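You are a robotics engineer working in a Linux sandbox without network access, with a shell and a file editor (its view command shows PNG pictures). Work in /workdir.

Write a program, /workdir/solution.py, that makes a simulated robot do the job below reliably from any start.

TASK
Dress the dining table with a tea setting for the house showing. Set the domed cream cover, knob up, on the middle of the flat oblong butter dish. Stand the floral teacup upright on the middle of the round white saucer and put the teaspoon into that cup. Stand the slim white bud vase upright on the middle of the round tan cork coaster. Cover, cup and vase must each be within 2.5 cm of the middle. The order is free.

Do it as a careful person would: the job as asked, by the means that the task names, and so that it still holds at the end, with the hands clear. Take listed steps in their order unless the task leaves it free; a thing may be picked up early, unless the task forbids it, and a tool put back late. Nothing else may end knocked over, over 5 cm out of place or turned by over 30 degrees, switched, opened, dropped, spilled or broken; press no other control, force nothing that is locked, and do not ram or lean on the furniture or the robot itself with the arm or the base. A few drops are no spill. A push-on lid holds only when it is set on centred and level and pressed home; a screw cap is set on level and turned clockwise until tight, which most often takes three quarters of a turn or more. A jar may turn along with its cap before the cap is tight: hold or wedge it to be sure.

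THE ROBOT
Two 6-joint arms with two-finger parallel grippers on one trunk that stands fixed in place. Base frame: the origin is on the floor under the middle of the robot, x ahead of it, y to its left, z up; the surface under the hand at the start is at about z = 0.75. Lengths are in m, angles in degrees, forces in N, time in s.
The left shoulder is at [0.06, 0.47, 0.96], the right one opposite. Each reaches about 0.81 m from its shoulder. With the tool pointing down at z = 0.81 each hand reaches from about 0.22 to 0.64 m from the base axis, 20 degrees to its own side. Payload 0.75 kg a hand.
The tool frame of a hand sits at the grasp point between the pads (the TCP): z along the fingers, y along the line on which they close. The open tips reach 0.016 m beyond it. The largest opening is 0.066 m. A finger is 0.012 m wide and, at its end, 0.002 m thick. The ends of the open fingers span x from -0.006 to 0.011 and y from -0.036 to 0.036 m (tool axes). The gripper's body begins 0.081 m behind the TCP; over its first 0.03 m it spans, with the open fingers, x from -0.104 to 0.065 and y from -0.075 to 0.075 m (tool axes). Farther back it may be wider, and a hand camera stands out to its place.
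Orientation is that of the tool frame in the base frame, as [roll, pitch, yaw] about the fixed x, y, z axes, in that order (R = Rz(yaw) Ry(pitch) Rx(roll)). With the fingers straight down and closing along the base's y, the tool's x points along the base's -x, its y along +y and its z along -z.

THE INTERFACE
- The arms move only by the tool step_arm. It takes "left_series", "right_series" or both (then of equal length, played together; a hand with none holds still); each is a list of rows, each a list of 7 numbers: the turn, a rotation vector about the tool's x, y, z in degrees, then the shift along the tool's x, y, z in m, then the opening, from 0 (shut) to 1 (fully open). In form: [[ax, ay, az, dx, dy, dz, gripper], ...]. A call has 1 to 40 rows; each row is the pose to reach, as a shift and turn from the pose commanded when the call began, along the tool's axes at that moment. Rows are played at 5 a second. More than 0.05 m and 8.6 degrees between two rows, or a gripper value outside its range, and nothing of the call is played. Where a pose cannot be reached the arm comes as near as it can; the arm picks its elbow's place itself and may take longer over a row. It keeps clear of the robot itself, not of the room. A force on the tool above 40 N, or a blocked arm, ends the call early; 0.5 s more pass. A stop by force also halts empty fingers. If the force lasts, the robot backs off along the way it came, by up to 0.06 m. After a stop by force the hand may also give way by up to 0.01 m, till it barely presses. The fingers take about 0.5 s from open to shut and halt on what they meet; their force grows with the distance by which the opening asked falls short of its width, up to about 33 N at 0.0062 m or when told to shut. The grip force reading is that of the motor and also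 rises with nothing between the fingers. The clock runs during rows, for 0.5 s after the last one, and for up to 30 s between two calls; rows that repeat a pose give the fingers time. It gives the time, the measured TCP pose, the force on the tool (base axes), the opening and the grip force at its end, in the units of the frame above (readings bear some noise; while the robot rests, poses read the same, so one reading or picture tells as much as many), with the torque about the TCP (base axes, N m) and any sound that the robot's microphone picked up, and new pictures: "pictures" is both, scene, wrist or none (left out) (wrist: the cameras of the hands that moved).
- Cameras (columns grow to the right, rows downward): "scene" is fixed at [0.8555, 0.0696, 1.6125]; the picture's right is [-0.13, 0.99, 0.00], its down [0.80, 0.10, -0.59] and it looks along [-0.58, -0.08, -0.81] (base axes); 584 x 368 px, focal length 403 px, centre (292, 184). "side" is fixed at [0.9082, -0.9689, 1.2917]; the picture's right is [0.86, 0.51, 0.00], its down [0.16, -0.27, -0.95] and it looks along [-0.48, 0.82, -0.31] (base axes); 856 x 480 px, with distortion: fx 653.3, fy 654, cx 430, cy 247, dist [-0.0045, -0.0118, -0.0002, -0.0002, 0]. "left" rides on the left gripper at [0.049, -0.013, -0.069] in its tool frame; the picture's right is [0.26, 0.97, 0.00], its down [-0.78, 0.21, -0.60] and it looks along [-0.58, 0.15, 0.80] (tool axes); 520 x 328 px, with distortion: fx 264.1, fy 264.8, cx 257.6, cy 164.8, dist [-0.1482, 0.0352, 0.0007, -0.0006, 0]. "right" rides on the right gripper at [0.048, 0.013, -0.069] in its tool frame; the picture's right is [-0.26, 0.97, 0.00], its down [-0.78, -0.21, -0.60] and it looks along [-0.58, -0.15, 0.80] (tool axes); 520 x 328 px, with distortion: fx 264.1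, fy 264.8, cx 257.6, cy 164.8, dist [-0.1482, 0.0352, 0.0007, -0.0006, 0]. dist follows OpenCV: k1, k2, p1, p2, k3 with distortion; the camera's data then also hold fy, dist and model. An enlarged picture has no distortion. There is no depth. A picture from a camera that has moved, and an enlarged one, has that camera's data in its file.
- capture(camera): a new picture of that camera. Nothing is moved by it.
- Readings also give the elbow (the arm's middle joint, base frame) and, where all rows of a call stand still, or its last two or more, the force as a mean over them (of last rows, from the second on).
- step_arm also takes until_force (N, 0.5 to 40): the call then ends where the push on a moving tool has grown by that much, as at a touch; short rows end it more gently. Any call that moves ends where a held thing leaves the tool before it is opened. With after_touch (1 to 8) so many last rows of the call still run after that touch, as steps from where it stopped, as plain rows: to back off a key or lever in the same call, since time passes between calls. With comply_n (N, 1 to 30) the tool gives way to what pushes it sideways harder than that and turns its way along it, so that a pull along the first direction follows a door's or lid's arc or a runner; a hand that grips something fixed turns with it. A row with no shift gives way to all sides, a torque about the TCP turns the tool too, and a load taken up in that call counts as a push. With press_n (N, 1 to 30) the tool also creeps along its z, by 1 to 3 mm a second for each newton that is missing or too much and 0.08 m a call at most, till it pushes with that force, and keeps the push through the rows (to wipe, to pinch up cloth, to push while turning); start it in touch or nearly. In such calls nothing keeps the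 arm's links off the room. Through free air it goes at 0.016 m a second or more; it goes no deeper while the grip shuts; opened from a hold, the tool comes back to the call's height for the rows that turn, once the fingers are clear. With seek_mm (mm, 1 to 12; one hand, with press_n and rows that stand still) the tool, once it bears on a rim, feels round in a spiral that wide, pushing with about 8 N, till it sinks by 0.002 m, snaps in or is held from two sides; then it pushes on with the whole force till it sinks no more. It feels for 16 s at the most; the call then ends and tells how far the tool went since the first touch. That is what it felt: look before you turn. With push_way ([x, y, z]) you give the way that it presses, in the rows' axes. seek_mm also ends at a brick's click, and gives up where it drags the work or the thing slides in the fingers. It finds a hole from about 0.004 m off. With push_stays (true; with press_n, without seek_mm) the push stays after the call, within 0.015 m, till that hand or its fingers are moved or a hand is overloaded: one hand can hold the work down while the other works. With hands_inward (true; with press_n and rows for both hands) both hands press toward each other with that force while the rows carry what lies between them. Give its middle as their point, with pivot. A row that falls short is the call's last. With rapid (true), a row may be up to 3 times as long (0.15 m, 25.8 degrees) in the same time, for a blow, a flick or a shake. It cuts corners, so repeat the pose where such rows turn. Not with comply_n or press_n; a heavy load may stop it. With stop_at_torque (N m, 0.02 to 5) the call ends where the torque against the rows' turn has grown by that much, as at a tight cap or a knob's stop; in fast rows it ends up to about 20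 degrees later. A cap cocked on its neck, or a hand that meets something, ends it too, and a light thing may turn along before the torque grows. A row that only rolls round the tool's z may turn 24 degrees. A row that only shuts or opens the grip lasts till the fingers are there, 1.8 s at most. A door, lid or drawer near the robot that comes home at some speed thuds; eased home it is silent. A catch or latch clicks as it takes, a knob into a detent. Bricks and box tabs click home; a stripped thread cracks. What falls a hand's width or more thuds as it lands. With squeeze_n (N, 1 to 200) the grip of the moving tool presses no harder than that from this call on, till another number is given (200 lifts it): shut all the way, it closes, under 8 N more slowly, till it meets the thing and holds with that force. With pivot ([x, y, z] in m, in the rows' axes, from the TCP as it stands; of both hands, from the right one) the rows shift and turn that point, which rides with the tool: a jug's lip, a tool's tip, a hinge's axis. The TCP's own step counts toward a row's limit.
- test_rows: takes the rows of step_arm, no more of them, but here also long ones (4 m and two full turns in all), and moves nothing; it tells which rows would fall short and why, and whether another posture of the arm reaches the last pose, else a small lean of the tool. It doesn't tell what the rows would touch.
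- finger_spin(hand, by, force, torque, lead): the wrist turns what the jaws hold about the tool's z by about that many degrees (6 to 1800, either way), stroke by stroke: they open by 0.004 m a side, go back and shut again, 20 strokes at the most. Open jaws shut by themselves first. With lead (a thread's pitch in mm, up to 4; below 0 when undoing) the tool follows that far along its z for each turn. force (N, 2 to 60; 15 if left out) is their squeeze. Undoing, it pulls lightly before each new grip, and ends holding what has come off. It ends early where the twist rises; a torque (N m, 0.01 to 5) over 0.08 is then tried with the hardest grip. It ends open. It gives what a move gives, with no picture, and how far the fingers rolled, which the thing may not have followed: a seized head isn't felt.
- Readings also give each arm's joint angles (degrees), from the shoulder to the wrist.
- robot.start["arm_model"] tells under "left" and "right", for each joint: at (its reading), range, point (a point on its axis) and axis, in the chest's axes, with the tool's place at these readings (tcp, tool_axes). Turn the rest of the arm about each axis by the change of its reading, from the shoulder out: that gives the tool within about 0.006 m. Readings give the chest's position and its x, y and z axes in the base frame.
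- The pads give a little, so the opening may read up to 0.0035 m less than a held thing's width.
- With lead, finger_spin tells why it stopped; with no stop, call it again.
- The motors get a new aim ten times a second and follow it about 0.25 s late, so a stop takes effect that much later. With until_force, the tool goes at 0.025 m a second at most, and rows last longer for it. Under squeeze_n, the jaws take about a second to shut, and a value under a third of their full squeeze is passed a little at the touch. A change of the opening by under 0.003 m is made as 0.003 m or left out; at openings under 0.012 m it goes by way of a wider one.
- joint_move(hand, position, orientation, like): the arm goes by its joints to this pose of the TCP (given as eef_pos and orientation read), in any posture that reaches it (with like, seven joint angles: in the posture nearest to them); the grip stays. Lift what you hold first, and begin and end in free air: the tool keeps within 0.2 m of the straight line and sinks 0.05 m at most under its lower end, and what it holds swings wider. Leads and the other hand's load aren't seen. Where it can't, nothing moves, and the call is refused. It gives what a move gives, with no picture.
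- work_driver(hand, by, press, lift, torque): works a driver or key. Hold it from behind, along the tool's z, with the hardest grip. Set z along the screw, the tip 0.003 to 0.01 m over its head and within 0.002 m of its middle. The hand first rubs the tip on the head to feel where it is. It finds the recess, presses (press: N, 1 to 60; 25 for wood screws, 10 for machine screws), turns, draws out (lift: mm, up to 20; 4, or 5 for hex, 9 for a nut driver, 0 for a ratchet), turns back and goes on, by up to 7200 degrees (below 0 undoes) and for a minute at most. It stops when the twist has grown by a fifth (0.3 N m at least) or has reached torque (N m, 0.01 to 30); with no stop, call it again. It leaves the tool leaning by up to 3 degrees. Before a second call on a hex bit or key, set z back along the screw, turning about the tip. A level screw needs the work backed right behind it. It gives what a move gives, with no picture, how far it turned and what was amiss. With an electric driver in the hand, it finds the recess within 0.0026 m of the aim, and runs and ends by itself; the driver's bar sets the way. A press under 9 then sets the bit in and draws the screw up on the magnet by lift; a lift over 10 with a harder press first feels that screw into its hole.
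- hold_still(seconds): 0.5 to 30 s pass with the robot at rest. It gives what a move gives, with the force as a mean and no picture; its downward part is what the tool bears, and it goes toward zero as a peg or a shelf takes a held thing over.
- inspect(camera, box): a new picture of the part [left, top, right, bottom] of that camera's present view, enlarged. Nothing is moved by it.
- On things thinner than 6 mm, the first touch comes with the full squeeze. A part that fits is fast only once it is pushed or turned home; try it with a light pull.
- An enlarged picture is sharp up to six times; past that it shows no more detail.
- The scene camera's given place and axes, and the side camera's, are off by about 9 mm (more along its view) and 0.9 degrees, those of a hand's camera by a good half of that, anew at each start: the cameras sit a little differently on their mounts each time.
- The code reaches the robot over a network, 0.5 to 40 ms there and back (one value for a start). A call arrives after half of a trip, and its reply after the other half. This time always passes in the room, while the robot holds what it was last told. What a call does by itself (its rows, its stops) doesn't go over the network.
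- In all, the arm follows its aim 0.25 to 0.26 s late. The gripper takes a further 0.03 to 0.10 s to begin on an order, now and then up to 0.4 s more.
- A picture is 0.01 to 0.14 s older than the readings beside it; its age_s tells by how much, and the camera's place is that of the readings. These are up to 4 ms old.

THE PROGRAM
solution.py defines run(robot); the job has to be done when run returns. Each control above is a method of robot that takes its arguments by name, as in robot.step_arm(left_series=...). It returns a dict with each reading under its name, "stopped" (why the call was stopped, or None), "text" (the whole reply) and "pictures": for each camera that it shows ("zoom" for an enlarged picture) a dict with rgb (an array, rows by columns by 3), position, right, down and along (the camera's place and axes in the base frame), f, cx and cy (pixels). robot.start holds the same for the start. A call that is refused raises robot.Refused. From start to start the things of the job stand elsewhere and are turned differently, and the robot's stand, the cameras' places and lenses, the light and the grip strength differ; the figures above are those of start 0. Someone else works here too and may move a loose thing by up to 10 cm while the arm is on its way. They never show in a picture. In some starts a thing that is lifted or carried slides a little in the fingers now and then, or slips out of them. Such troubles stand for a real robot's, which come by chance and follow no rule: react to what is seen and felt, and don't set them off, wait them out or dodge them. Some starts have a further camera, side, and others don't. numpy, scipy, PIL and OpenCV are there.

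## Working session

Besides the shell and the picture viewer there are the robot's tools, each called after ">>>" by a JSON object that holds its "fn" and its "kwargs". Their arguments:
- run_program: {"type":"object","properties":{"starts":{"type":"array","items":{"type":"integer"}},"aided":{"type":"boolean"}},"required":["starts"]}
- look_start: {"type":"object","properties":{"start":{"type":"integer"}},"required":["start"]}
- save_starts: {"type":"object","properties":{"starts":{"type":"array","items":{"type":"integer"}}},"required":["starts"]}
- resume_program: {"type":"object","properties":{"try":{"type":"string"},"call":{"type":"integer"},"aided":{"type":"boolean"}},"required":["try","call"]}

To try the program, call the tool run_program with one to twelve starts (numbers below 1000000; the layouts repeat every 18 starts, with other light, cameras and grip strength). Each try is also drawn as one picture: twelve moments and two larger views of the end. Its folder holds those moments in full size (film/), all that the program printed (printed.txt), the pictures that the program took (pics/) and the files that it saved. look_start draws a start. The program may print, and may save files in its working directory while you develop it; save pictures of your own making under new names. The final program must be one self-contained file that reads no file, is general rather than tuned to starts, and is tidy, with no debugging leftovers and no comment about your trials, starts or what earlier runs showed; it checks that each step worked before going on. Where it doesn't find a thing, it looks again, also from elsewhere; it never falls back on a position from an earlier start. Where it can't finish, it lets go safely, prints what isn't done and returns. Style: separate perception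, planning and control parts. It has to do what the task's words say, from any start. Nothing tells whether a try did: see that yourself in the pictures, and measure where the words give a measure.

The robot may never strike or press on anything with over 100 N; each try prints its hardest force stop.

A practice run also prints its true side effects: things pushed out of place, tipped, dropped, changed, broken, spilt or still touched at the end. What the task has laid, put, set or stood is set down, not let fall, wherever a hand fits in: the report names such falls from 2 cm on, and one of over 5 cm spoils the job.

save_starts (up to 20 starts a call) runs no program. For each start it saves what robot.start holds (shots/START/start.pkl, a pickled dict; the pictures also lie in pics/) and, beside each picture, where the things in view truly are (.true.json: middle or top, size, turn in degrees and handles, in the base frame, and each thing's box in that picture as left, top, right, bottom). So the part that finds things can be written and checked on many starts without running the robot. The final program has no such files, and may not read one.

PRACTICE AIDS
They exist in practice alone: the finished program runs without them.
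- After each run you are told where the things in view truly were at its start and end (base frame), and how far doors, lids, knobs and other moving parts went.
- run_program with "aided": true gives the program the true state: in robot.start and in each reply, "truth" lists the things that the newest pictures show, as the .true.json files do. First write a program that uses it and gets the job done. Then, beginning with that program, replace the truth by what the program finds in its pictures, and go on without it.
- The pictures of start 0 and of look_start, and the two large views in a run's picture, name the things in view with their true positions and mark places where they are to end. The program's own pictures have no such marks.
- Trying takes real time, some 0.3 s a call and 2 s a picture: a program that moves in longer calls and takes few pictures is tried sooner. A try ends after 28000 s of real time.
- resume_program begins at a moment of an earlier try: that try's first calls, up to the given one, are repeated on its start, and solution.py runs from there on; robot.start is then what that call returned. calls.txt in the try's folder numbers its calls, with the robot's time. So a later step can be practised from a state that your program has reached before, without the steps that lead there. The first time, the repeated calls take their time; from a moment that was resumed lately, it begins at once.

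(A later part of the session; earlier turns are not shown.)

>>> {"fn": "run_program", "kwargs": {"starts": [0,18,36], "aided": true}}

```text
start 0: the program ran to its end; ended at 117 s after 66 calls; force stops 0; side effects: none; picture: runs/003_start0/film.png
truly, at the start (base frame, m): butter dish lid middle [0.555, 0.227, 0.787], turned 90.0 degrees; butter dish top [0.576, -0.008, 0.756], turned 94.0 degrees; floral teacup middle [0.325, 0.196, 0.783], turned 0.0 degrees; saucer top [0.39, 0.047, 0.755], turned 0.0 degrees; teaspoon middle [0.337, -0.064, 0.757], turned 5.0 degrees; bud vase middle [0.516, -0.227, 0.825], turned -13.0 degrees; coaster top [0.358, -0.203, 0.756], turned 74.0 degrees; coaster middle [0.358, -0.203, 0.753], turned 74.0 degrees; gold-rimmed saucer middle [0.39, 0.047, 0.759], turned 0.0 degrees; butter dish middle [0.576, -0.008, 0.758], turned 94.0 degrees
truly, at the end (base frame, m): butter dish lid middle [0.555, 0.227, 0.787], turned 90.0 degrees; butter dish top [0.576, -0.008, 0.756], turned 94.0 degrees; floral teacup middle [0.325, 0.196, 0.783], turned 0.0 degrees; saucer top [0.39, 0.047, 0.755], turned 0.0 degrees; teaspoon middle [0.337, -0.064, 0.757], turned 5.0 degrees; bud vase middle [0.516, -0.227, 0.825], turned -13.0 degrees; coaster top [0.358, -0.203, 0.756], turned 74.0 degrees; coaster middle [0.358, -0.203, 0.753], turned 74.0 degrees; gold-rimmed saucer middle [0.39, 0.047, 0.759], turned 0.0 degrees; butter dish middle [0.576, -0.008, 0.758], turned 94.0 degrees
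, -1.8, 2.7] None 0.066 0.0
R4 right err mm [1.  0.7 3.7] deg [ 0.3 -0.1  0.1] [-4.2, -7.5, 1.0] None 0.066 0.1
R5 right err mm [ -0.9   1.  -12.8] deg [-1.4  1.1  0. ] [1.9, 3.7, -7.7] None 0.066 0.1
R6 right err mm [-1.9  0.9  2.7] deg [ 0.3  0.  -0. ] [-17.1, -9.0, -5.9] None 0.066 0.1
R7 right err mm [  0.1   1.7 -10.6] deg [-0.4  1.5 -0.1] [15.3, 8.5, 2.0] None 0.066 0.1
R8 right err mm [ 1.1 -2.5  4.1] deg [ 0.3  0.  -0.5] [-16.4, -16.5, -6.2] None 0.066 0.1
R9 right err mm [-0.6  2.2  5.1] deg [ 0.3 -0.   0. ] [3.4, 5.1, 5.2] None 0.066 0.1
R10 right err mm [ 1.9 -0.7  8.6] deg [ 0.5 -0.4 -0.1] [3.7, 1.7, 6.3] None 0.066 0.0
R11 right err mm [ 2.1 -0.2  3. ] deg [ 0.  -0.3 -0.2] [-12.1, -21.5, -3.6] None 0.066 0.0
R12 right err mm [ 1.1  3.4 -8.7] deg [-0.7  0.5  0.5] [11.5, 14.8, 0.8] None 0.066 0.1
{'stopped': None, 'text': 'right hand would fall short: row 1 (row 1: the arm is stretched; short by 0.339 m and 0.0 degrees; no clear posture reaches the last pose from here)', 'right hand would fall short': 'row 1 (row 1: the arm is stretched; short by 0.339 m and 0.0 degrees; no clear posture reaches the last pose from here)', 'truth': [{'name': 'butter dish lid', 'centre': [0.555, 0.227, 0.787], 'size': [0.15, 0.086, 0.075], 'yaw': 90.0, 'tilt': 0, 'foot_top_z': [0.75, 0.824], 'handles': [[0.555, 0.227, 0.82]]}, {'name': 'butter dish', 'top': [0.576, -0.008, 0.756], 'size': [0.134, 0.07], 'yaw': 94.0}, {'name': 'floral teacup', 'centre': [0.325, 0.196, 0.783], 'size': [0.117, 0.088, 0.066], 'yaw': 0.0, 'tilt': 0, 'foot_top_z': [0.75, 0.816]}, {'name': 'saucer', 'top': [0.39, 0.047, 0.755], 'size': [0.069, 0.069], 'yaw': 0.0}, {'name': 'teaspoon', 'centre': [0.337, -0.064, 0.757], 'size': [0.14, 0.029, 0.014], 'yaw': 5.0, 'tilt': 0, 'foot_top_z': [0.75, 0.764], 'handles':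 [[0.318, -0.066, 0.757]]}, {'name': 'bud vase', 'centre': [0.516, -0.227, 0.825], 'size': [0.06, 0.058, 0.15], 'yaw': -13.0, 'tilt': 0, 'foot_top_z': [0.75, 0.9]}, {'name': 'coaster', 'top': [0.358, -0.203, 0.756], 'size': [0.08, 0.08], 'yaw': 74.0}, {'name': 'coaster', 'centre': [0.358, -0.203, 0.753], 'size': [0.1, 0.1, 0.006], 'yaw': 74.0, 'tilt': 0, 'foot_top_z': [0.75, 0.756]}, {'name': 'gold-rimmed saucer', 'centre': [0.39, 0.047, 0.759], 'size': [0.144, 0.144, 0.018], 'yaw': 0.0, 'tilt': 0, 'foot_top_z': [0.75, 0.768]}, {'name': 'butter dish', 'centre': [0.576, -0.008, 0.758], 'size': [0.19, 0.12, 0.016], 'yaw': 94.0, 'tilt': 0, 'foot_top_z': [0.75, 0.766]}], 'pictures': {}}

start 18: the program ran to its end; ended at 121 s after 66 calls; force stops 0; side effects: none; picture: runs/003_start18/film.png
truly, at the start (base frame, m): butter dish lid middle [0.555, 0.227, 0.787], turned 90.0 degrees; butter dish top [0.576, -0.008, 0.756], turned 94.0 degrees; floral teacup middle [0.325, 0.196, 0.783], turned 0.0 degrees; saucer top [0.39, 0.047, 0.755], turned 0.0 degrees; teaspoon middle [0.337, -0.064, 0.757], turned 5.0 degrees; bud vase middle [0.516, -0.227, 0.825], turned -13.0 degrees; coaster top [0.358, -0.203, 0.756], turned 74.0 degrees; coaster middle [0.358, -0.203, 0.753], turned 74.0 degrees; gold-rimmed saucer middle [0.39, 0.047, 0.759], turned 0.0 degrees
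truly, at the end (base frame, m): butter dish lid middle [0.555, 0.227, 0.787], turned 90.0 degrees; butter dish top [0.576, -0.008, 0.756], turned 94.0 degrees; floral teacup middle [0.325, 0.196, 0.783], turned 0.0 degrees; saucer top [0.39, 0.047, 0.755], turned 0.0 degrees; teaspoon middle [0.337, -0.064, 0.757], turned 5.0 degrees; bud vase middle [0.516, -0.227, 0.825], turned -13.0 degrees; coaster top [0.358, -0.203, 0.756], turned 74.0 degrees; coaster middle [0.358, -0.203, 0.753], turned 74.0 degrees; gold-rimmed saucer middle [0.39, 0.047, 0.759], turned 0.0 degrees; butter dish middle [0.576, -0.008, 0.758], turned 94.0 degrees
7.4, 1.1] None 0.0658 0.1
R4 right err mm [0.2 1.6 3.4] deg [ 0.4 -0.1  0.2] [1.2, 1.7, 3.5] None 0.0658 0.0
R5 right err mm [ -1.5   1.9 -13.1] deg [-1.3  1.1  0.1] [0.1, 1.3, -7.8] None 0.0658 0.1
R6 right err mm [-1.9  0.9  2.4] deg [ 0.4 -0.1  0.1] [-16.6, -9.7, -5.8] None 0.0658 0.1
R7 right err mm [  0.2   2.1 -11.6] deg [-0.4  1.5  0.1] [15.2, 9.6, 1.6] None 0.0658 0.1
R8 right err mm [ 1.1 -1.9  2. ] deg [ 0.2  0.2 -0.2] [-14.5, -14.4, -3.8] None 0.0658 0.0
R9 right err mm [-1.1  1.8  6.3] deg [0.5 0.  0.1] [1.5, 2.9, 6.1] None 0.0658 0.0
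R10 right err mm [ 1.  -1.3  4.3] deg [ 0.2  0.2 -0.1] [-6.5, -7.0, 3.2] None 0.0658 0.1
R11 right err mm [0.8 0.1 2.1] deg [ 0.1 -0.2  0.3] [-9.6, -15.2, -2.5] None 0.0658 0.1
R12 right err mm [ 1.   3.9 -9.6] deg [-0.7  0.8  0.3] [10.9, 14.6, 0.0] None 0.0658 0.3
{'stopped': None, 'text': 'right hand would fall short: row 1 (row 1: the arm is stretched; short by 0.339 m and 0.0 degrees; no clear posture reaches the last pose from here)', 'right hand would fall short': 'row 1 (row 1: the arm is stretched; short by 0.339 m and 0.0 degrees; no clear posture reaches the last pose from here)', 'truth': [{'name': 'butter dish lid', 'centre': [0.555, 0.227, 0.787], 'size': [0.15, 0.086, 0.075], 'yaw': 90.0, 'tilt': 0, 'foot_top_z': [0.75, 0.824], 'handles': [[0.555, 0.227, 0.82]]}, {'name': 'butter dish', 'top': [0.576, -0.008, 0.756], 'size': [0.134, 0.07], 'yaw': 94.0}, {'name': 'floral teacup', 'centre': [0.325, 0.196, 0.783], 'size': [0.117, 0.088, 0.066], 'yaw': 0.0, 'tilt': 0, 'foot_top_z': [0.75, 0.816]}, {'name': 'saucer', 'top': [0.39, 0.047, 0.755], 'size': [0.069, 0.069], 'yaw': 0.0}, {'name': 'teaspoon', 'centre': [0.337, -0.064, 0.757], 'size': [0.14, 0.029, 0.014], 'yaw': 5.0, 'tilt': 0, 'foot_top_z': [0.75, 0.764], 'handles': [[0.318, -0.066, 0.757]]}, {'name': 'bud vase', 'centre': [0.516, -0.227, 0.825], 'size': [0.06, 0.058, 0.15], 'yaw': -13.0, 'tilt': 0, 'foot_top_z': [0.75, 0.9]}, {'name': 'coaster', 'top': [0.358, -0.203, 0.756], 'size': [0.08, 0.08], 'yaw': 74.0}, {'name': 'coaster', 'centre': [0.358, -0.203, 0.753], 'size': [0.1, 0.1, 0.006], 'yaw': 74.0, 'tilt': 0, 'foot_top_z': [0.75, 0.756]}, {'name': 'gold-rimmed saucer', 'centre': [0.39, 0.047, 0.759], 'size': [0.144, 0.144, 0.018], 'yaw': 0.0, 'tilt': 0, 'foot_top_z': [0.75, 0.768]}, {'name': 'butter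 dish', 'centre': [0.576, -0.008, 0.758], 'size': [0.19, 0.12, 0.016], 'yaw': 94.0, 'tilt': 0, 'foot_top_z': [0.75, 0.766]}], 'pictures': {}}

start 36: the program ran to its end; ended at 122 s after 66 calls; force stops 0; side effects: none; picture: runs/003_start36/film.png
truly, at the start (base frame, m): butter dish lid middle [0.555, 0.227, 0.787], turned 90.0 degrees; butter dish top [0.576, -0.008, 0.756], turned 94.0 degrees; floral teacup middle [0.325, 0.196, 0.783], turned 0.0 degrees; saucer top [0.39, 0.047, 0.755], turned 0.0 degrees; teaspoon middle [0.337, -0.064, 0.757], turned 5.0 degrees; bud vase middle [0.516, -0.227, 0.825], turned -13.0 degrees; coaster top [0.358, -0.203, 0.756], turned 74.0 degrees; coaster middle [0.358, -0.203, 0.753], turned 74.0 degrees; gold-rimmed saucer middle [0.39, 0.047, 0.759], turned 0.0 degrees; butter dish middle [0.576, -0.008, 0.758], turned 94.0 degrees
truly, at the end (base frame, m): butter dish lid middle [0.555, 0.227, 0.787], turned 90.0 degrees; butter dish top [0.576, -0.008, 0.756], turned 94.0 degrees; floral teacup middle [0.325, 0.196, 0.783], turned 0.0 degrees; saucer top [0.39, 0.047, 0.755], turned 0.0 degrees; teaspoon middle [0.337, -0.064, 0.757], turned 5.0 degrees; bud vase middle [0.516, -0.227, 0.825], turned -13.0 degrees; coaster top [0.358, -0.203, 0.756], turned 74.0 degrees; coaster middle [0.358, -0.203, 0.753], turned 74.0 degrees; gold-rimmed saucer middle [0.39, 0.047, 0.759], turned 0.0 degrees; butter dish middle [0.576, -0.008, 0.758], turned 94.0 degrees
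, 2.5] None 0.0657 0.0
R4 right err mm [1.  0.3 3.1] deg [ 0.2 -0.2  0.4] [-0.3, -0.3, 3.0] None 0.0657 0.0
R5 right err mm [ -0.9   0.4 -13.8] deg [-1.1  0.9 -0.1] [0.2, 1.3, -8.3] None 0.0657 0.1
R6 right err mm [-3.4  0.5  3.2] deg [0.6 0.  0. ] [-16.3, -8.8, -5.9] None 0.0657 0.0
R7 right err mm [ -0.7   2.2 -10.9] deg [-0.4  1.4 -0.2] [15.5, 10.7, 0.3] None 0.0657 0.1
R8 right err mm [-0.4 -2.   4.5] deg [ 0.3  0.1 -0.3] [-16.7, -17.1, -5.7] None 0.0657 0.1
R9 right err mm [-2.2  2.4  8.2] deg [ 0.5 -0.1  0.2] [0.9, 2.1, 5.9] None 0.0657 0.0
R10 right err mm [ 1.  -0.5  4.8] deg [-0.  -0.  -0.1] [-4.0, -4.5, 4.8] None 0.0657 0.1
R11 right err mm [2.7 0.  1.3] deg [ 0.1 -0.2 -0. ] [-9.0, -16.0, -0.8] None 0.0657 0.1
R12 right err mm [ 0.5  2.2 -9.6] deg [-0.7  0.6  0.5] [11.1, 14.8, 0.8] None 0.0657 0.0
{'stopped': None, 'text': 'right hand would fall short: row 1 (row 1: the arm is stretched; short by 0.338 m and 0.0 degrees; no clear posture reaches the last pose from here)', 'right hand would fall short': 'row 1 (row 1: the arm is stretched; short by 0.338 m and 0.0 degrees; no clear posture reaches the last pose from here)', 'truth': [{'name': 'butter dish lid', 'centre': [0.555, 0.227, 0.787], 'size': [0.15, 0.086, 0.075], 'yaw': 90.0, 'tilt': 0, 'foot_top_z': [0.75, 0.824], 'handles': [[0.555, 0.227, 0.82]]}, {'name': 'butter dish', 'top': [0.576, -0.008, 0.756], 'size': [0.134, 0.07], 'yaw': 94.0}, {'name': 'floral teacup', 'centre': [0.325, 0.196, 0.783], 'size': [0.117, 0.088, 0.066], 'yaw': 0.0, 'tilt': 0, 'foot_top_z': [0.75, 0.816]}, {'name': 'saucer', 'top': [0.39, 0.047, 0.755], 'size': [0.069, 0.069], 'yaw': 0.0}, {'name': 'teaspoon', 'centre': [0.337, -0.064, 0.757], 'size': [0.14, 0.029, 0.014], 'yaw': 5.0, 'tilt': 0, 'foot_top_z': [0.75, 0.764], 'handles':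 [[0.318, -0.066, 0.757]]}, {'name': 'bud vase', 'centre': [0.516, -0.227, 0.825], 'size': [0.06, 0.058, 0.15], 'yaw': -13.0, 'tilt': 0, 'foot_top_z': [0.75, 0.9]}, {'name': 'coaster', 'top': [0.358, -0.203, 0.756], 'size': [0.08, 0.08], 'yaw': 74.0}, {'name': 'coaster', 'centre': [0.358, -0.203, 0.753], 'size': [0.1, 0.1, 0.006], 'yaw': 74.0, 'tilt': 0, 'foot_top_z': [0.75, 0.756]}, {'name': 'gold-rimmed saucer', 'centre': [0.39, 0.047, 0.759], 'size': [0.144, 0.144, 0.018], 'yaw': 0.0, 'tilt': 0, 'foot_top_z': [0.75, 0.768]}, {'name': 'butter dish', 'centre': [0.576, -0.008, 0.758], 'size': [0.19, 0.12, 0.016], 'yaw': 94.0, 'tilt': 0, 'foot_top_z': [0.75, 0.766]}], 'pictures': {}}
```

```bash
cd /workdir; cut -c1-150 runs/003_start0/printed.txt | head -86; python3 -c "
import pickle, numpy as np
from PIL import Image
W=Image.new('RGB',(480*4,480*2))
j=0
for s in (0,18,36):
  z=pickle.load(open(f'runs/003_start{s}/log.pkl','rb'))
  for d in z:
    if d['tag'].startswith('grip side') and j<8:
        im=Image.fromarray(d['pictures']['zoom']['rgb']); w,h=im.size; W.paste(im.crop((w//2-240,0,w//2+240,480)),((j%4)*480,(j//4)*480)); j+=1
W.save('/tmp/a.png')
"
```

```text
open1 left err mm [ 0.4 -0.4 -0.1] deg [-0.1 -0.1  0. ] [5.3, -5.1, 4.2] None 0.066 0.2
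open1 right err mm [0.1 0.  0. ] deg [0. 0. 0.] [-0.4, -0.5, 0.9] None 0.066 0.1
open0.75 left err mm [-0.3  0.2  0. ] deg [0. 0. 0.] [-6.2, 6.1, -5.2] None 0.0499 0.1
open0.75 right err mm [0.1 0.1 0. ] deg [0. 0. 0.] [0.0, 0.7, -0.1] None 0.0499 0.1
open0.5 left err mm [ 0.2 -0.2 -0.1] deg [-0.1 -0.1  0. ] [4.5, -3.0, 4.4] None 0.0329 0.0
open0.5 right err mm [ 0.1  0.  -0.1] deg [0. 0. 0.] [3.1, 5.0, 2.8] None 0.0329 0.2
open0.25 left err mm [ 0.3  0.  -0.1] deg [-0.  -0.1 -0. ] [0.0, 1.1, -0.4] None 0.0161 0.0
open0.25 right err mm [ 0.1  0.  -0.2] deg [0. 0. 0.] [2.5, 3.0, 2.6] None 0.0161 0.2
open0 left err mm [-0.1 -0.4 -0.1] deg [-0.2  0.   0. ] [-0.5, 0.1, 0.5] None 0.0 25.5
open0 right err mm [ 0.1  0.1 -0.2] deg [0. 0. 0.] [-0.4, 0.7, 0.4] None 0.0 26.0
open1 left err mm [ 0.3  0.1 -0.1] deg [-0.  -0.1 -0. ] [1.4, 0.7, 0.6] None 0.0658 0.1
open1 right err mm [ 0.2  0.  -0.3] deg [0. 0. 0.] [3.5, 4.2, 1.6] None 0.066 0.1
time: 9.0
left_eef_pos: [0.3572, 0.219, 1.0456]
left_orientation: [179.5, -0.4, 179.9]
left_ft_force: [1.4, 0.7, 0.6]
left_mean force: [0.02, 0.03, -0.37]
left_ft_torque: [-0.2, -0.04, -0.04]
left_gripper_width: 0.0658
left_grip_force: 0.1
left_joint angles: [40.2, 6.1, 0.0, 85.1, -0.1, 89.4, 40.1]
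left_elbow: [0.1299, 0.4109, 1.252]
right_eef_pos: [0.3328, -0.1211, 1.002]
right_orientation: [-179.6, -0.4, 179.7]
right_ft_force: [3.5, 4.2, 1.6]
right_mean force: [1.99, 3.29, 2.54]
right_ft_torque: [-0.28, 0.19, 0.02]
right_gripper_width: 0.066
right_grip_force: 0.1
right_joint angles: [51.9, 17.3, 0.0, 77.8, 0.1, 85.4, 52.2]
right_elbow: [0.1501, -0.355, 1.2291]
left joints allow a turn about the tool's z of: [210.0, -130.0]
right joints allow a turn about the tool's z of: [120.0, -220.0]
chest position: [0.0001, -0.0001, 0.9601]
chest axes: [[1.0, 0.0, 0.0], [0.0, 1.0, 0.0], [0.0, 0.0, 1.0]]
gr0 right err mm [-1.8 -0.7  3.5] deg [ 0.   0.2 -0.1] [-12.2, -10.4, -0.9] None 0.066 0.1
gr60 right err mm [-1.   0.   3.3] deg [ 0.2 -0.  -0.2] [-3.6, -4.1, 2.3] None 0.066 0.1
gr-30 right err mm [-0.5  0.2  3.5] deg [ 0.2 -0.   0.2] [-3.0, -4.1, 1.6] None 0.066 0.0
park right err mm [ 2.8  2.  -1.5] deg [ 0.5  0.1 -0. ] [10.8, 6.7, 2.6] None 0.066 0.0
L0 left err mm [ 2.2  0.4 -3.5] deg [ 0.5  0.4 -0. ] [10.2, -8.0, 3.6] None 0.0658 0.0
L1 left err mm [ 2.2 -0.5  6.3] deg [-0.5 -0.6 -0. ] [1.3, -1.3, 5.4] None 0.0658 0.0
L2 left err mm [ 1.4 -1.   4.2] deg [-0.6 -0.6  0.1] [0.6, -0.7, 4.5] None 0.0658 0.1
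L3 left err mm [ 1.5 -0.1  3.9] deg [-0.3 -0.6  0.2] [-0.2, 0.7, 3.3] None 0.0658 0.1
L4 left err mm [ 0.9 -0.5  3.1] deg [-0.3 -0.4  0.1] [0.8, -0.8, 2.4] None 0.0658 0.0
L5 left err mm [-1.6 -0.3  2.8] deg [-0.5 -0.1  0.3] [-17.0, 8.9, -2.1] None 0.0658 0.1
L6 left err mm [ -0.5   0.4 -12.1] deg [0.7 1.3 0.2] [16.8, -7.5, -1.1] None 0.0658 0.1
L7 left err mm [ -0.9  -1.6 -11.4] deg [ 0.5  1.3 -0.1] [11.9, -7.7, -2.8] None 0.0658 0.0
L8 left err mm [-0.1  2.2  2.7] deg [-0.1 -0.2  0.4] [-13.4, 15.0, -0.1] None 0.0658 0.1
L9 left err mm [-1.8  0.1  1. ] deg [0.5 0.3 0.2] [-14.5, 10.8, 2.6] None 0.0658 0.1
L10 left err mm [ -0.6   4.1 -17.4] deg [ 1.8  1.1 -0. ] [0.4, 0.8, -8.1] None 0.0658 0.0
L11 left err mm [-0.2 -1.3 -6.7] deg [ 0.7  0.5 -0.4] [10.5, -11.5, -1.9] None 0.0658 0.0
L12 left err mm [-0.9  0.4 -9.5] deg [ 1.   0.8 -0.1] [-0.1, -1.4, -8.1] None 0.0658 0.0
s(2, 0, 0) left err mm [-0.7 -0.4 -6.5] deg [ 0.7  0.5 -0. ] [0.3, -1.1, -6.0] None 0.0658 0.1
s(2, 0, 0) left err mm [-0.9  0.3 -4.7] deg [0.6 0.3 0.2] [-1.2, -0.3, -4.8] None 0.0658 0.0
s(2, 0, 0) left err mm [-1.1  0.8 -3.9] deg [0.4 0.2 0.2] [-4.8, 3.9, -5.7] None 0.0658 0.0
s(2, 0, 0) left err mm [-1.3  0.4 -1.6] deg [ 0.2 -0.1  0.2] [-6.4, 5.6, -5.9] None 0.0658 0.0
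s(-2, 0, 0) left err mm [ 0.8  0.4 -1.4] deg [ 0.2 -0.1  0.2] [0.8, -0.1, -0.4] None 0.0658 0.1
s(-2, 0, 0) left err mm [ 1.9  0.1 -1.8] deg [0.2 0.  0.1] [8.3, -6.0, 3.4] None 0.0658 0.0
s(-2, 0, 0) left err mm [ 2.1  0.5 -3.3] deg [0.4 0.2 0.1] [10.3, -8.4, 2.7] None 0.0658 0.1
s(-2, 0, 0) left err mm [ 2.  -0.3 -4.4] deg [0.6 0.3 0.1] [9.7, -9.3, 3.5] None 0.0658 0.1
s(0, 0, 2) left err mm [ 1.8 -0.2 -6.4] deg [0.6 0.3 0.1] [8.5, -7.3, -1.2] None 0.0658 0.1
s(0, 0, 2) left err mm [ 1.2  0.3 -8.2] deg [0.8 0.5 0.1] [4.9, -4.4, -4.7] None 0.0658 0.1
s(0, 0, 2) left err mm [ 0.3  1.  -9.2] deg [0.9 0.7 0.1] [0.4, 1.5, -8.3] None 0.0658 0.1
s(0, 0, 2) left err mm [ 0.1  1.2 -9.7] deg [0.9 0.7 0.1] [2.5, -1.5, -7.3] None 0.0658 0.0
s(0, 0, -2) left err mm [ 0.1  1.1 -7.1] deg [0.9 0.6 0.1] [2.3, -1.9, -3.5] None 0.0658 0.0
s(0, 0, -2) left err mm [ 1.1  0.5 -4.8] deg [0.7 0.4 0.1] [6.4, -6.2, -0.3] None 0.0658 0.1
s(0, 0, -2) left err mm [ 1.4 -0.3 -2.9] deg [0.5 0.2 0.1] [9.2, -8.6, 3.0] None 0.0658 0.1
s(0, 0, -2) left err mm [ 1.5 -0.2 -2.7] deg [0.4 0.2 0.1] [8.0, -8.1, 3.3] None 0.0658 0.0
s(0, 2, 0) left err mm [ 0.4 -1.2 -4.3] deg [0.6 0.3 0.1] [8.7, -11.8, 3.6] None 0.0658 0.1
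s(0, 2, 0) left err mm [ 0.8 -2.1 -5.2] deg [0.7 0.4 0.2] [9.7, -11.4, 1.9] None 0.0658 0.1
s(0, 2, 0) left err mm [ 0.8 -1.9 -5.4] deg [0.7 0.5 0.2] [10.6, -11.2, 1.7] None 0.0658 0.0
s(0, -2, 0) left err mm [ 0.8  0.1 -5.3] deg [0.7 0.5 0.2] [7.7, -7.6, 1.3] None 0.0658 0.1
s(0, -2, 0) left err mm [ 0.3  1.6 -5.1] deg [0.6 0.4 0.1] [0.5, 0.5, -3.6] None 0.0658 0.1
s(0, -2, 0) left err mm [-0.2  2.3 -4.8] deg [0.6 0.4 0.1] [-2.4, 4.1, -5.0] None 0.0658 0.1
park left err mm [ 2.  -1.6 -2.1] deg [-0.1  0.1  0.2] [11.7, -7.1, 2.9] None 0.0658 0.0
R0 right err mm [ 0.6 -2.3  3.7] deg [ 0.6 -0.3  0. ] [-9.2, -12.6, -6.1] None 0.066 0.1
R1 right err mm [2.5 0.9 7.2] deg [ 0.6 -0.3  0. ] [-1.2, -0.7, 4.6] None 0.066 0.0
R2 right err mm [2.  0.6 5.4] deg [ 0.5 -0.2 -0.2] [-0.5, -1.2, 3.8] None 0.066 0.1
R3 right err mm [1.9 0.6 4.4] deg [ 0.6 -0.3 -0.3] [-1.4, -1.8, 2.7] None 0.066 0.0
R4 right err mm [1.  0.7 3.7] deg [ 0.3 -0.1  0.1] [-4.2, -7.5, 1.0] None 0.066 0.1
R5 right err mm [ -0.9   1.  -12.8] deg [-1.4  1.1  0. ] [1.9, 3.7, -7.7] None 0.066 0.1
R6 right err mm [-1.9  0.9  2.7] deg [ 0.3  0.  -0. ] [-17.1, -9.0, -5.9] None 0.066 0.1
R7 right err mm [  0.1   1.7 -10.6] deg [-0.4  1.5 -0.1] [15.3, 8.5, 2.0] None 0.066 0.1
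R8 right err mm [ 1.1 -2.5  4.1] deg [ 0.3  0.  -0.5] [-16.4, -16.5, -6.2] None 0.066 0.1
R9 right err mm [-0.6  2.2  5.1] deg [ 0.3 -0.   0. ] [3.4, 5.1, 5.2] None 0.066 0.1
R10 right err mm [ 1.9 -0.7  8.6] deg [ 0.5 -0.4 -0.1] [3.7, 1.7, 6.3] None 0.066 0.0
```

View /tmp/a.png

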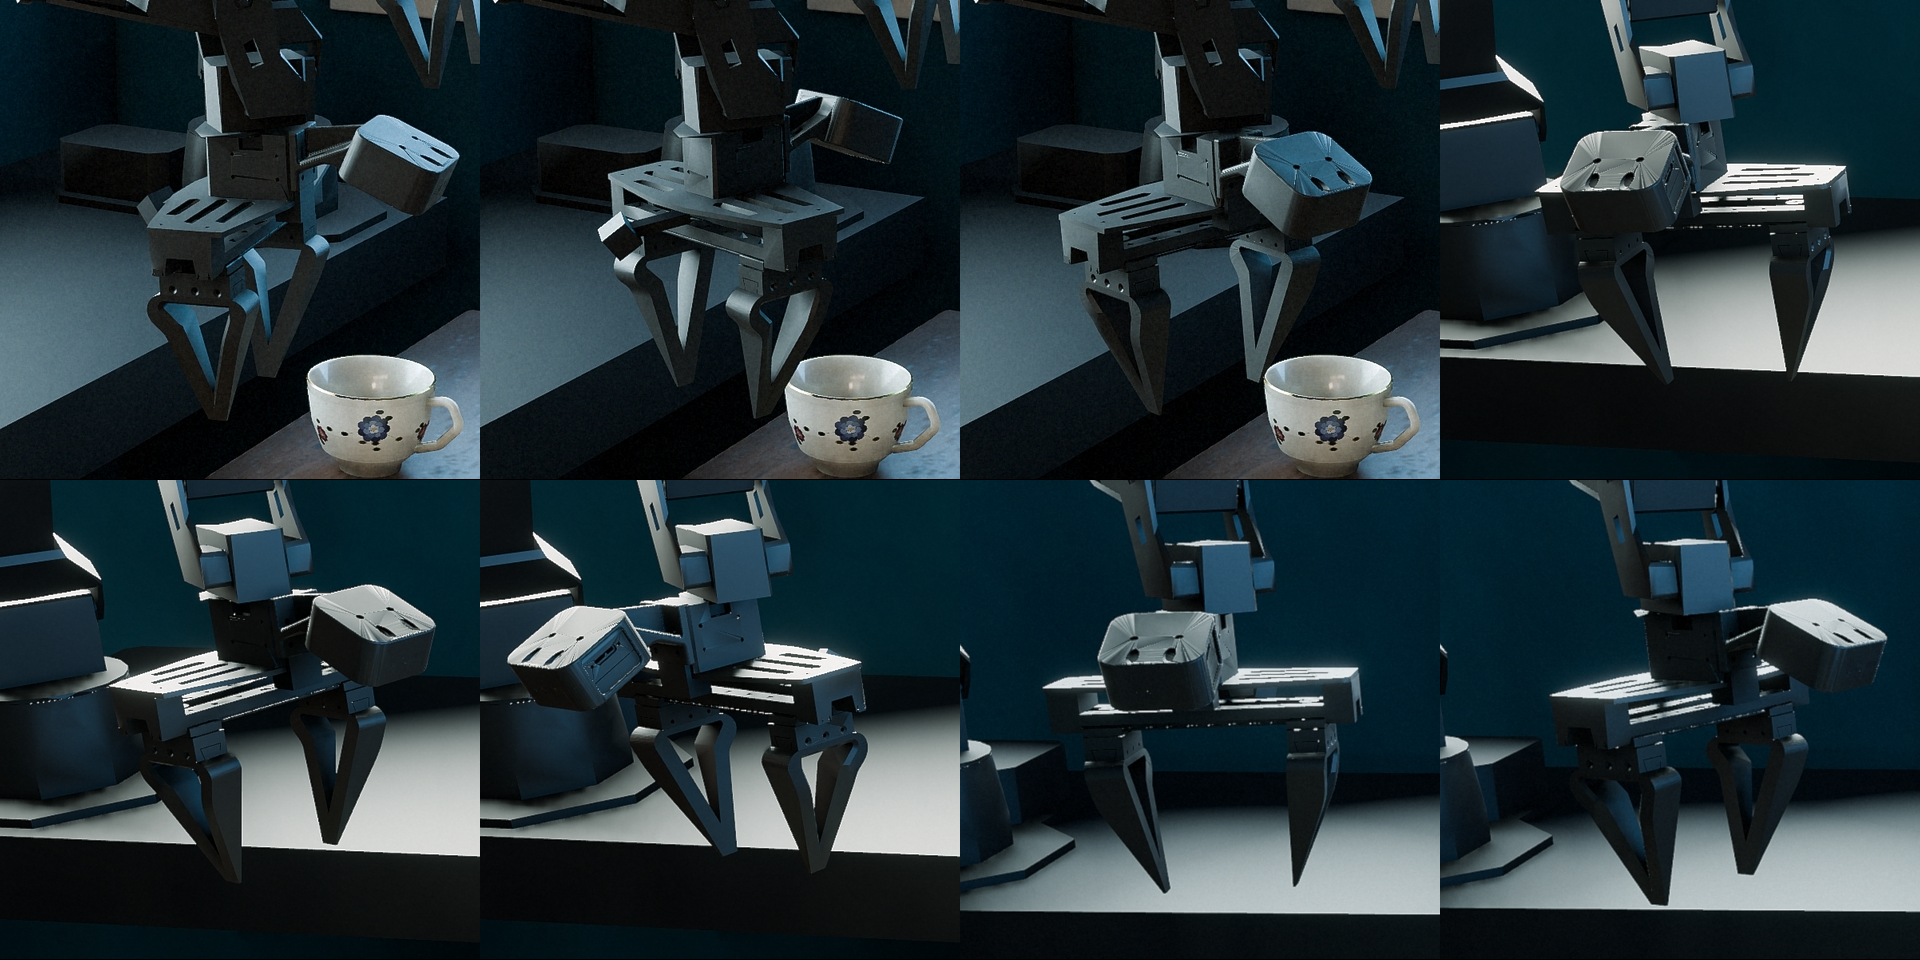

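```bash
mkdir -p /workdir/src /workdir/dev; cd /workdir; cat > src/00_head.py <<'EOF'
"""Lay a tea setting: cover on the butter dish, cup on the saucer, spoon in the cup, vase on the coaster.

Perception  fits the outlines of simple solid models to the edges in the pictures. The same fit
            gives the poses of the things, of the fixed cameras and of the hands, whose readings
            are some degrees off.
Planning    chooses hand, grasp and path from the arms' kinematics and the room that is free, with
            a stop on the table where no single hand reaches both ends.
Control     steers the soft arms by their readings, corrected by what the hand cameras see.
The task    looks before each step, checks it afterwards and repeats what did not work.
"""
import itertools

import cv2
import numpy as np
from scipy.spatial.transform import Rotation

TABLE_Z = 0.75
HANDS = ("left", "right")
UP = np.array([0.0, 0.0, 1.0])


# ======================================================================================
# Geometry
# ======================================================================================

def frame(position=(0, 0, 0), rotation=None):
    pose = np.eye(4)
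    pose[:3, 3] = position
    if rotation is not None:
        pose[:3, :3] = rotation
    return pose


def turn(axes, degrees):
    """Rotation matrix of turns about the fixed axes, in the order given."""
    return Rotation.from_euler(axes, degrees, degrees=True).as_matrix()


def standing(x, y, yaw=0.0, z=TABLE_Z):
    return frame((x, y, z), turn("z", yaw))


def inverse(pose):
    return frame(-pose[:3, :3].T @ pose[:3, 3], pose[:3, :3].T)


def carry(pose, points):
    return np.asarray(points) @ pose[:3, :3].T + pose[:3, 3]


def shifted(pose, shift):
    return frame(pose[:3, 3] + shift, pose[:3, :3])


def nudged(pose, twist):
    """The pose after a shift and a turn about its own origin, both in base axes."""
    return frame(pose[:3, 3] + twist[:3], cv2.Rodrigues(np.asarray(twist[3:], float))[0] @ pose[:3, :3])


def difference(pose, origin):
    """The twist for which nudged(origin, twist) is the pose."""
    rotvec = Rotation.from_matrix(pose[:3, :3] @ origin[:3, :3].T).as_rotvec()
    return np.concatenate([pose[:3, 3] - origin[:3, 3], rotvec])


def yaw_of(pose):
    return np.degrees(np.arctan2(pose[1, 0], pose[0, 0]))


def tilt_of(pose):
    return np.degrees(np.arccos(np.clip(pose[2, 2], -1, 1)))


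def wrapped(angle, period=360.0):
    return (angle + period / 2) % period - period / 2


def length(vectors):
    return np.linalg.norm(vectors, axis=-1)


def spread(shift, degrees):
    """Standard deviations of a twist; each part is one number or one for each axis."""
    return np.concatenate([np.ones(3) * shift, np.ones(3) * np.radians(degrees)])
EOF
cat > dev/core.py <<'EOF'
exec(open('/workdir/src/00_head.py').read())

def ring(z, a, b=None, corner=None, x=0.0):
    b = a if b is None else b
    corner = min(a, b) if corner is None else corner
    points = []
    for quarter, (sx, sy) in enumerate([(1, 1), (-1, 1), (-1, -1), (1, -1)]):
        t = np.radians(90 * quarter + np.linspace(0, 90, 9))
        points.append(np.c_[x + sx * (a - corner) + corner * np.cos(t), sy * (b - corner) + corner * np.sin(t), np.full(9, z)])
    return np.vstack(points)

def loft(*rings):
    return np.vstack([ring(*r) for r in rings])

def tube(path, radius):
    ball = np.array([p for p in itertools.product((-1, 0, 1), repeat=3) if any(p)], float)
    ball *= radius / length(ball)[:, None]
    return [np.vstack([ball + p, ball + q]) for p, q in zip(np.array(path[:-1]), np.array(path[1:]))]

class Shape:
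    def __init__(self, parts, rims=(), bright=True):
        self.parts=[np.asarray(p)/1000 for p in parts]; self.rims=[np.asarray(p)/1000 for p in rims]; self.bright=bright
        self.points=np.vstack(self.parts)

class View:
    def __init__(self, picture):
        rgb = picture["rgb"]
        self.f, self.centre = picture["f"], np.array([picture["cx"], picture["cy"]])-0.5
        self.valid=np.ones(rgb.shape[:2],np.uint8)
        if picture.get("dist") is not None:
            lens = np.array([[self.f, 0, self.centre[0]], [0, picture["fy"], self.centre[1]], [0, 0, 1]])
            pad=np.array([40,20]) if abs(picture['dist'][0])>0.05 else np.zeros(2,int)
            self.centre=self.centre+pad
            ideal = np.array([[self.f, 0, self.centre[0]], [0, self.f, self.centre[1]], [0, 0, 1]])
            size=(int(rgb.shape[1]+2*pad[0]),int(rgb.shape[0]+2*pad[1]))
            maps=cv2.initUndistortRectifyMap(lens,np.asarray(picture['dist'],float),None,ideal,size,cv2.CV_32FC1)
            self.valid=cv2.remap(self.valid,*maps,cv2.INTER_NEAREST)
            rgb=cv2.remap(rgb,*maps,cv2.INTER_CUBIC,borderMode=cv2.BORDER_REPLICATE)
        self.rgb=rgb
        self.valid=cv2.erode(self.valid,np.ones((5,5),np.uint8),borderValue=0)
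        self.image=cv2.GaussianBlur(rgb.astype(np.float32),(0,0),0.8)
        self.given=frame(picture["position"], Rotation.from_matrix(np.c_[picture["right"], picture["down"], picture["along"]]).as_matrix())
    def pixels(self, local):
        return self.centre + self.f * local[..., :2] / np.maximum(local[..., 2:], 0.005)

def hull_of(pixels):
    return cv2.convexHull(pixels.astype(np.float32), returnPoints=False)[:, 0]

def depth_inside(polygon, pixels):
    sides = np.roll(polygon, -1, 0) - polygon
    keep=length(sides)>1e-6
    inward = (np.c_[-sides[:, 1], sides[:, 0]][keep]) / length(sides[keep])[:, None]
    return (pixels @ inward.T - np.sum(polygon[keep] * inward, 1)).min(1)

def outline(shape, rel, view, count=120):
    loops=[]
    for part in shape.parts+shape.rims:
        pixels=view.pixels(carry(rel,part)); h=hull_of(pixels); loops.append((part[h],pixels[h]))
    allp=np.vstack([l[1] for l in loops[:len(shape.parts)]])
    step=max(2.0,cv2.arcLength(cv2.convexHull(allp.astype(np.float32)),True)/count)
    P=[];N=[];K=[]
    for k,(corners,polygon) in enumerate(loops):
        sides=np.roll(polygon,-1,0)-polygon; L=length(sides)+1e-9; ends=np.cumsum(L)
        at=np.arange(step/2,ends[-1],step); i=np.searchsorted(ends,at); t=1-(ends[i]-at)/L[i]
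        P.append(corners[i]+t[:,None]*(np.roll(corners,-1,0)-corners)[i]); N.append(np.c_[sides[i,1],-sides[i,0]]/L[i,None]); K.append(np.full(len(i),k))
    P=np.vstack(P);N=np.vstack(N);K=np.concatenate(K)
    px=view.pixels(carry(rel,P)); keep=np.ones(len(P),bool); rim=K>=len(shape.parts)
    for k in range(len(shape.parts)):
        keep&=rim|(K==k)|(depth_inside(loops[k][1],px+0.5*N)<0)
    return P[keep],N[keep],rim[keep]

def profiles(view,px,N,reach):
    s=np.arange(-reach-1,reach+1.1,0.5)
    tang=np.c_[-N[:,1],N[:,0]]
    prof=0
    for o in (-1,0,1):
        at=(px[:,None]+s[None,:,None]*N[:,None]+o*tang[:,None]).astype(np.float32)
        prof=prof+cv2.remap(view.image,at,None,cv2.INTER_LINEAR,borderMode=cv2.BORDER_REPLICATE)/3
    g=prof[:,:-2]-prof[:,2:]
    return s[1:-1],g

def match(view,px,N,signed,sigma):
    s,g=profiles(view,px,N,int(3*sigma+2))
    mag=length(g)/np.sqrt(3)
    mag=np.where(signed[:,None]&(g.sum(2)<0),0.3*mag,mag)
    peak=np.zeros_like(mag,bool); peak[:,1:-1]=(mag[:,1:-1]>mag[:,:-2])&(mag[:,1:-1]>=mag[:,2:])
    sc=peak*np.sqrt(mag)*np.exp(-0.5*(s/(1.5*sigma))**2)
    j=np.clip(sc.argmax(1),1,len(s)-2); r=np.arange(len(j))
    a,b,c=mag[r,j-1],mag[r,j],mag[r,j+1]
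    off=s[j]+0.25*np.clip((a-c)/np.minimum(a-2*b+c,-1e-6),-1,1)
    w=peak[r,j]*b**2/(b**2+16)
    return off,w

def in_view(view,px):
    h,w=view.valid.shape; i=np.round(px).astype(int)
    ok=(i[:,0]>=0)&(i[:,0]<w)&(i[:,1]>=0)&(i[:,1]<h)
    ok[ok]=view.valid[i[ok,1],i[ok,0]]>0
    return ok

def draw(view,items,cam,scale=1,colour=(255,0,0)):
    im=cv2.resize(view.rgb,None,fx=scale,fy=scale,interpolation=cv2.INTER_CUBIC)
    for shape,T in items:
        rel=inverse(cam)@T
        P,N,rim=outline(shape,rel,view,200)
        for p in view.pixels(carry(rel,P)):
            x,y=np.round((p+0.5)*scale-0.5).astype(int)
            if 0<=x<im.shape[1] and 0<=y<im.shape[0]: im[y:y+1+(scale>1),x:x+1+(scale>1)]=colour
    return im
EOF
cat > dev/fitshape.py <<'EOF'
import sys,pickle; sys.path.insert(0,'/workdir/dev')
from core import *
from PIL import Image
def mk(name,p):
    if name=='lid': return Shape([loft((0,75,43,p[0]),(p[1],p[2],p[3],p[0]),(p[4],p[5],p[6],p[7])),loft((p[4],p[8]),(p[9],p[8])),loft((p[9],p[8]),(p[10],p[11]),(p[12],p[11]),(74.5,p[13]))])
    if name=='dish': return Shape([loft((0,p[0],p[1],p[2]),(p[3],95,60,p[4]),(16,95,60,p[4]))])
    if name=='saucer': return Shape([loft((0,p[0]),(p[1],p[2]),(p[3],p[2]))])
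    if name=='coaster': return Shape([loft((0,p[0]),(5,p[0]),(6,p[1]))])
    if name=='vase': return Shape([loft((0,p[0]),(p[1],p[2]),(p[3],p[4]),(p[5],p[6])),loft((p[5],p[6]),(149,p[7]),(150,p[7]-1))],[ring(150,p[8])])
    if name=='cup': return Shape([loft((0,p[0]),(p[1],p[0])),loft((p[1],p[0]),(p[2],p[3]),(p[4],p[5]),(66,p[6]))]+tube([(42,0,p[7]),(p[8],0,p[7]),(p[9],0,p[10]),(p[11],0,p[12]),(p[13],0,p[14]),(34,0,p[15])],p[16]),[ring(66,p[6])])
    if name=='spoon':
        def sec(x,w,z,t=1.2): return [(x,y,z+d) for y in(-w,w) for d in(-t,t)]
        h=[sec(-70,p[0],p[1]),sec(-66,p[2],p[1]-0.8),sec(-50,p[3],p[4]),sec(-20,p[5],p[6]),sec(20,p[7],p[8]),sec(28,p[7],p[8])]
        t=np.radians(np.arange(0,360,15)); c,s=np.cos(t),np.sin(t)
        bowl=np.vstack([np.c_[70-p[9]+k*p[9]*c,k*p[10]*s*(1-p[11]/100*c),z+k*p[13]*c] for k,z in((1,p[12]),(0.7,p[12]*0.4),(0.3,p[14]))])
        return Shape([np.vstack(a+b) for a,b in zip(h[:-1],h[1:])]+[bowl],bright=False)
P0=dict(lid=[12,40,73,41,56,62,28,10,6,64,67,11,71,8],dish=[78,44,15,14,22],saucer=[40,16,72,18],coaster=[50,49],
 vase=[22,30,30,70,27,115,14.5,16.5,12.5],cup=[22,8,20,35,40,42,44,55,60,69,45,68,32,55,20,17,3.5],spoon=[3,12,5,5,7,4,6,2.5,8,23,14.5,10,8,0,0.5])
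NAMES={'butter dish lid':'lid','floral teacup':'cup','teaspoon':'spoon','bud vase':'vase','coaster':'coaster','gold-rimmed saucer':'saucer','butter dish':'dish'}
def truth_poses(tr):
    out={}
    for o in tr:
        if 'centre' in o and o['name'] in NAMES:
            n=NAMES[o['name']]; T=standing(*o['centre'][:2],o['yaw'],o['foot_top_z'][0])
            if n=='cup': T=T@frame((-0.0143,0,0))
            out[n]=T
    return out
if __name__=='__main__':
    z=pickle.load(open('/workdir/runs/002_start0/zooms.pkl','rb'))
    poses=truth_poses([o for c,o,p in z])
    views=[(c,NAMES[o['name']],View(p)) for c,o,p in z]
    cams={c:v.given for c,n,v in views}
    par={k:np.array(v,float) for k,v in P0.items()}
    off={};n=12
    for k in par: off[k]=n; n+=len(par[k])+3
    T0=dict(poses)
    for it,sigma in enumerate([15]*5+[8]*4+[4]*4+[2]*6+[1.3]*6):
        H=np.zeros((n,n));b=np.zeros(n);res=[]
        shapes={k:mk(k,par[k]) for k in par}
        for c,name,v in views:
            rel=inverse(cams[c])@poses[name]
            P,N,rim=outline(shapes[name],rel,v,200); px=v.pixels(carry(rel,P)); ok=in_view(v,px)
            for o in poses:
                ro=inverse(cams[c])@poses[o]
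                if o!=name and ro[2,3]<rel[2,3]:
                    for part in shapes[o].parts:
                        q=v.pixels(carry(ro,part)); ok&=depth_inside(q[hull_of(q)],px)<-3
            P,N,rim,px=P[ok],N[ok],rim[ok],px[ok]
            d,w=match(v,px,N,~rim&shapes[name].bright,sigma)
            w=w/(1+(d/sigma)**2)
            J=np.zeros((len(P),n)); ci=0 if c=='scene' else 6
            for k in range(6):
                e=np.zeros(6);e[k]=1e-5
                J[:,ci+k]=np.sum((v.pixels(carry(inverse(nudged(cams[c],e))@poses[name],P))-px)*N,1)/1e-5
            for j,k in enumerate((0,1,5)):
                e=np.zeros(6);e[k]=1e-5
                J[:,off[name]+len(par[name])+j]=np.sum((v.pixels(carry(inverse(cams[c])@nudged(poses[name],e),P))-px)*N,1)/1e-5
            if it>=9:
              for k in range(len(par[name])):
                p2=par[name].copy();p2[k]+=0.3
                P2,N2,r2=outline(mk(name,p2),rel,v,1500); q=v.pixels(carry(rel,P2))
                D=length(q[None]-px[:,None])+20*(N@N2.T<0.8)+20*(rim[:,None]!=r2[None]); j=D.argmin(1)
                P1,N1,r1=outline(shapes[name],rel,v,1500); q1=v.pixels(carry(rel,P1))
                j1=(length(q1[None]-px[:,None])+20*(N@N1.T<0.8)+20*(rim[:,None]!=r1[None])).argmin(1)
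                J[:,off[name]+k]=np.clip(np.sum((q[j]-q1[j1])*N,1)/0.3,-4,4)
            H+=J.T@(J*w[:,None]); b+=J.T@(w*d); res.append(np.median(abs(d)))
        for ci,c in ((0,'scene'),(6,'side')):
            s=spread(0.009,0.9); g=[v.given for cc,_,v in views if cc==c][0]
            H[ci:ci+6,ci:ci+6]+=np.diag(s**-2)*9; b[ci:ci+6]-=difference(cams[c],g)/s**2*9
        for k in par:
            i=off[k];m=len(par[k]); H[i:i+m,i:i+m]+=np.eye(m)*1.0; b[i:i+m]-=(par[k]-P0[k])*0.2
            s=np.array([.0004,.0004,.006]); H[i+m:i+m+3,i+m:i+m+3]+=np.diag(s**-2)*30; b[i+m:i+m+3]-=difference(poses[k],T0[k])[[0,1,5]]/s**2*30
        x=np.linalg.solve(H,b)
        cams['scene']=nudged(cams['scene'],x[:6]); cams['side']=nudged(cams['side'],x[6:12])
        for k in par:
            i=off[k];m=len(par[k]); par[k]+=x[i:i+m]; e=np.zeros(6); e[[0,1,5]]=x[i+m:i+m+3]; poses[k]=nudged(poses[k],e)
    print(np.round(res,2))
    for c in cams: print(c,np.round(difference(cams[c],[v.given for cc,_,v in views if cc==c][0])*[1e3,1e3,1e3,57.3,57.3,57.3],2))
    for k in par: print(k,np.round(par[k],1).tolist(),np.round(difference(poses[k],T0[k])[[0,1,5]]*[1e3,1e3,57.3],1))
    pickle.dump((par,cams,poses),open('/workdir/dev/par0.pkl','wb'))
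    W=Image.new('RGB',(440*4,440+368))
    for c,name,v in views:
        if name in('lid','cup','spoon','vase'):
            j=('lid','cup','spoon','vase').index(name); im=Image.fromarray(draw(v,[(mk(name,par[name]),poses[name])],cams[c]))
            w,h=im.size; W.paste(im.crop((w//2-220,20 if c=='side' else 0,w//2+220,460)),(j*440,0 if c=='side' else 440)) if c=='scene' else W.paste(im.crop((w//2-220,20,w//2+220,460)),(j*440,0))
    W.save('/tmp/a.png')
EOF
time python3 dev/fitshape.py
```

```text
[0.56 0.26 0.41 0.2  0.85 0.35 0.73 0.68 0.35 1.04 0.18 0.4  0.51 1.51]
scene [ -2.38  -5.48 -11.81   0.53   0.25   0.27]
side [-3.85  6.26 -1.42 -0.01  0.27 -0.04]
lid [15.3, 44.3, 71.5, 38.8, 51.4, 63.1, 32.2, 12.5, 6.0, 63.9, 67.0, 11.0, 71.0, 5.4] [-0.   0.1 -0. ]
dish [72.8, 44.5, 15.4, 13.8, 33.8] [-0.2  0.   0.1]
saucer [40.1, 12.0, 70.6, 12.8] [0.2 0.  0. ]
coaster [49.2, 48.4] [-0.2 -0.1 -0. ]
vase [22.4, 29.2, 30.0, 69.1, 27.2, 115.1, 14.0, 16.3, 12.8] [ 0.2 -0.1  0. ]
cup [24.3, 7.7, 15.2, 34.6, 37.7, 41.8, 44.2, 57.8, 61.1, 68.0, 45.8, 65.4, 27.9, 55.1, 17.3, 19.1, 3.2] [0.1 0.1 0. ]
spoon [5.7, 11.3, 4.0, 4.2, 3.8, 2.7, 6.6, 1.2, 12.6, 22.6, 14.0, 7.3, 9.4, -0.9, 0.6] [-0.  -0.   0.1]
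real	0m40.220s
user	1m2.110s
sys	0m1.420s
```

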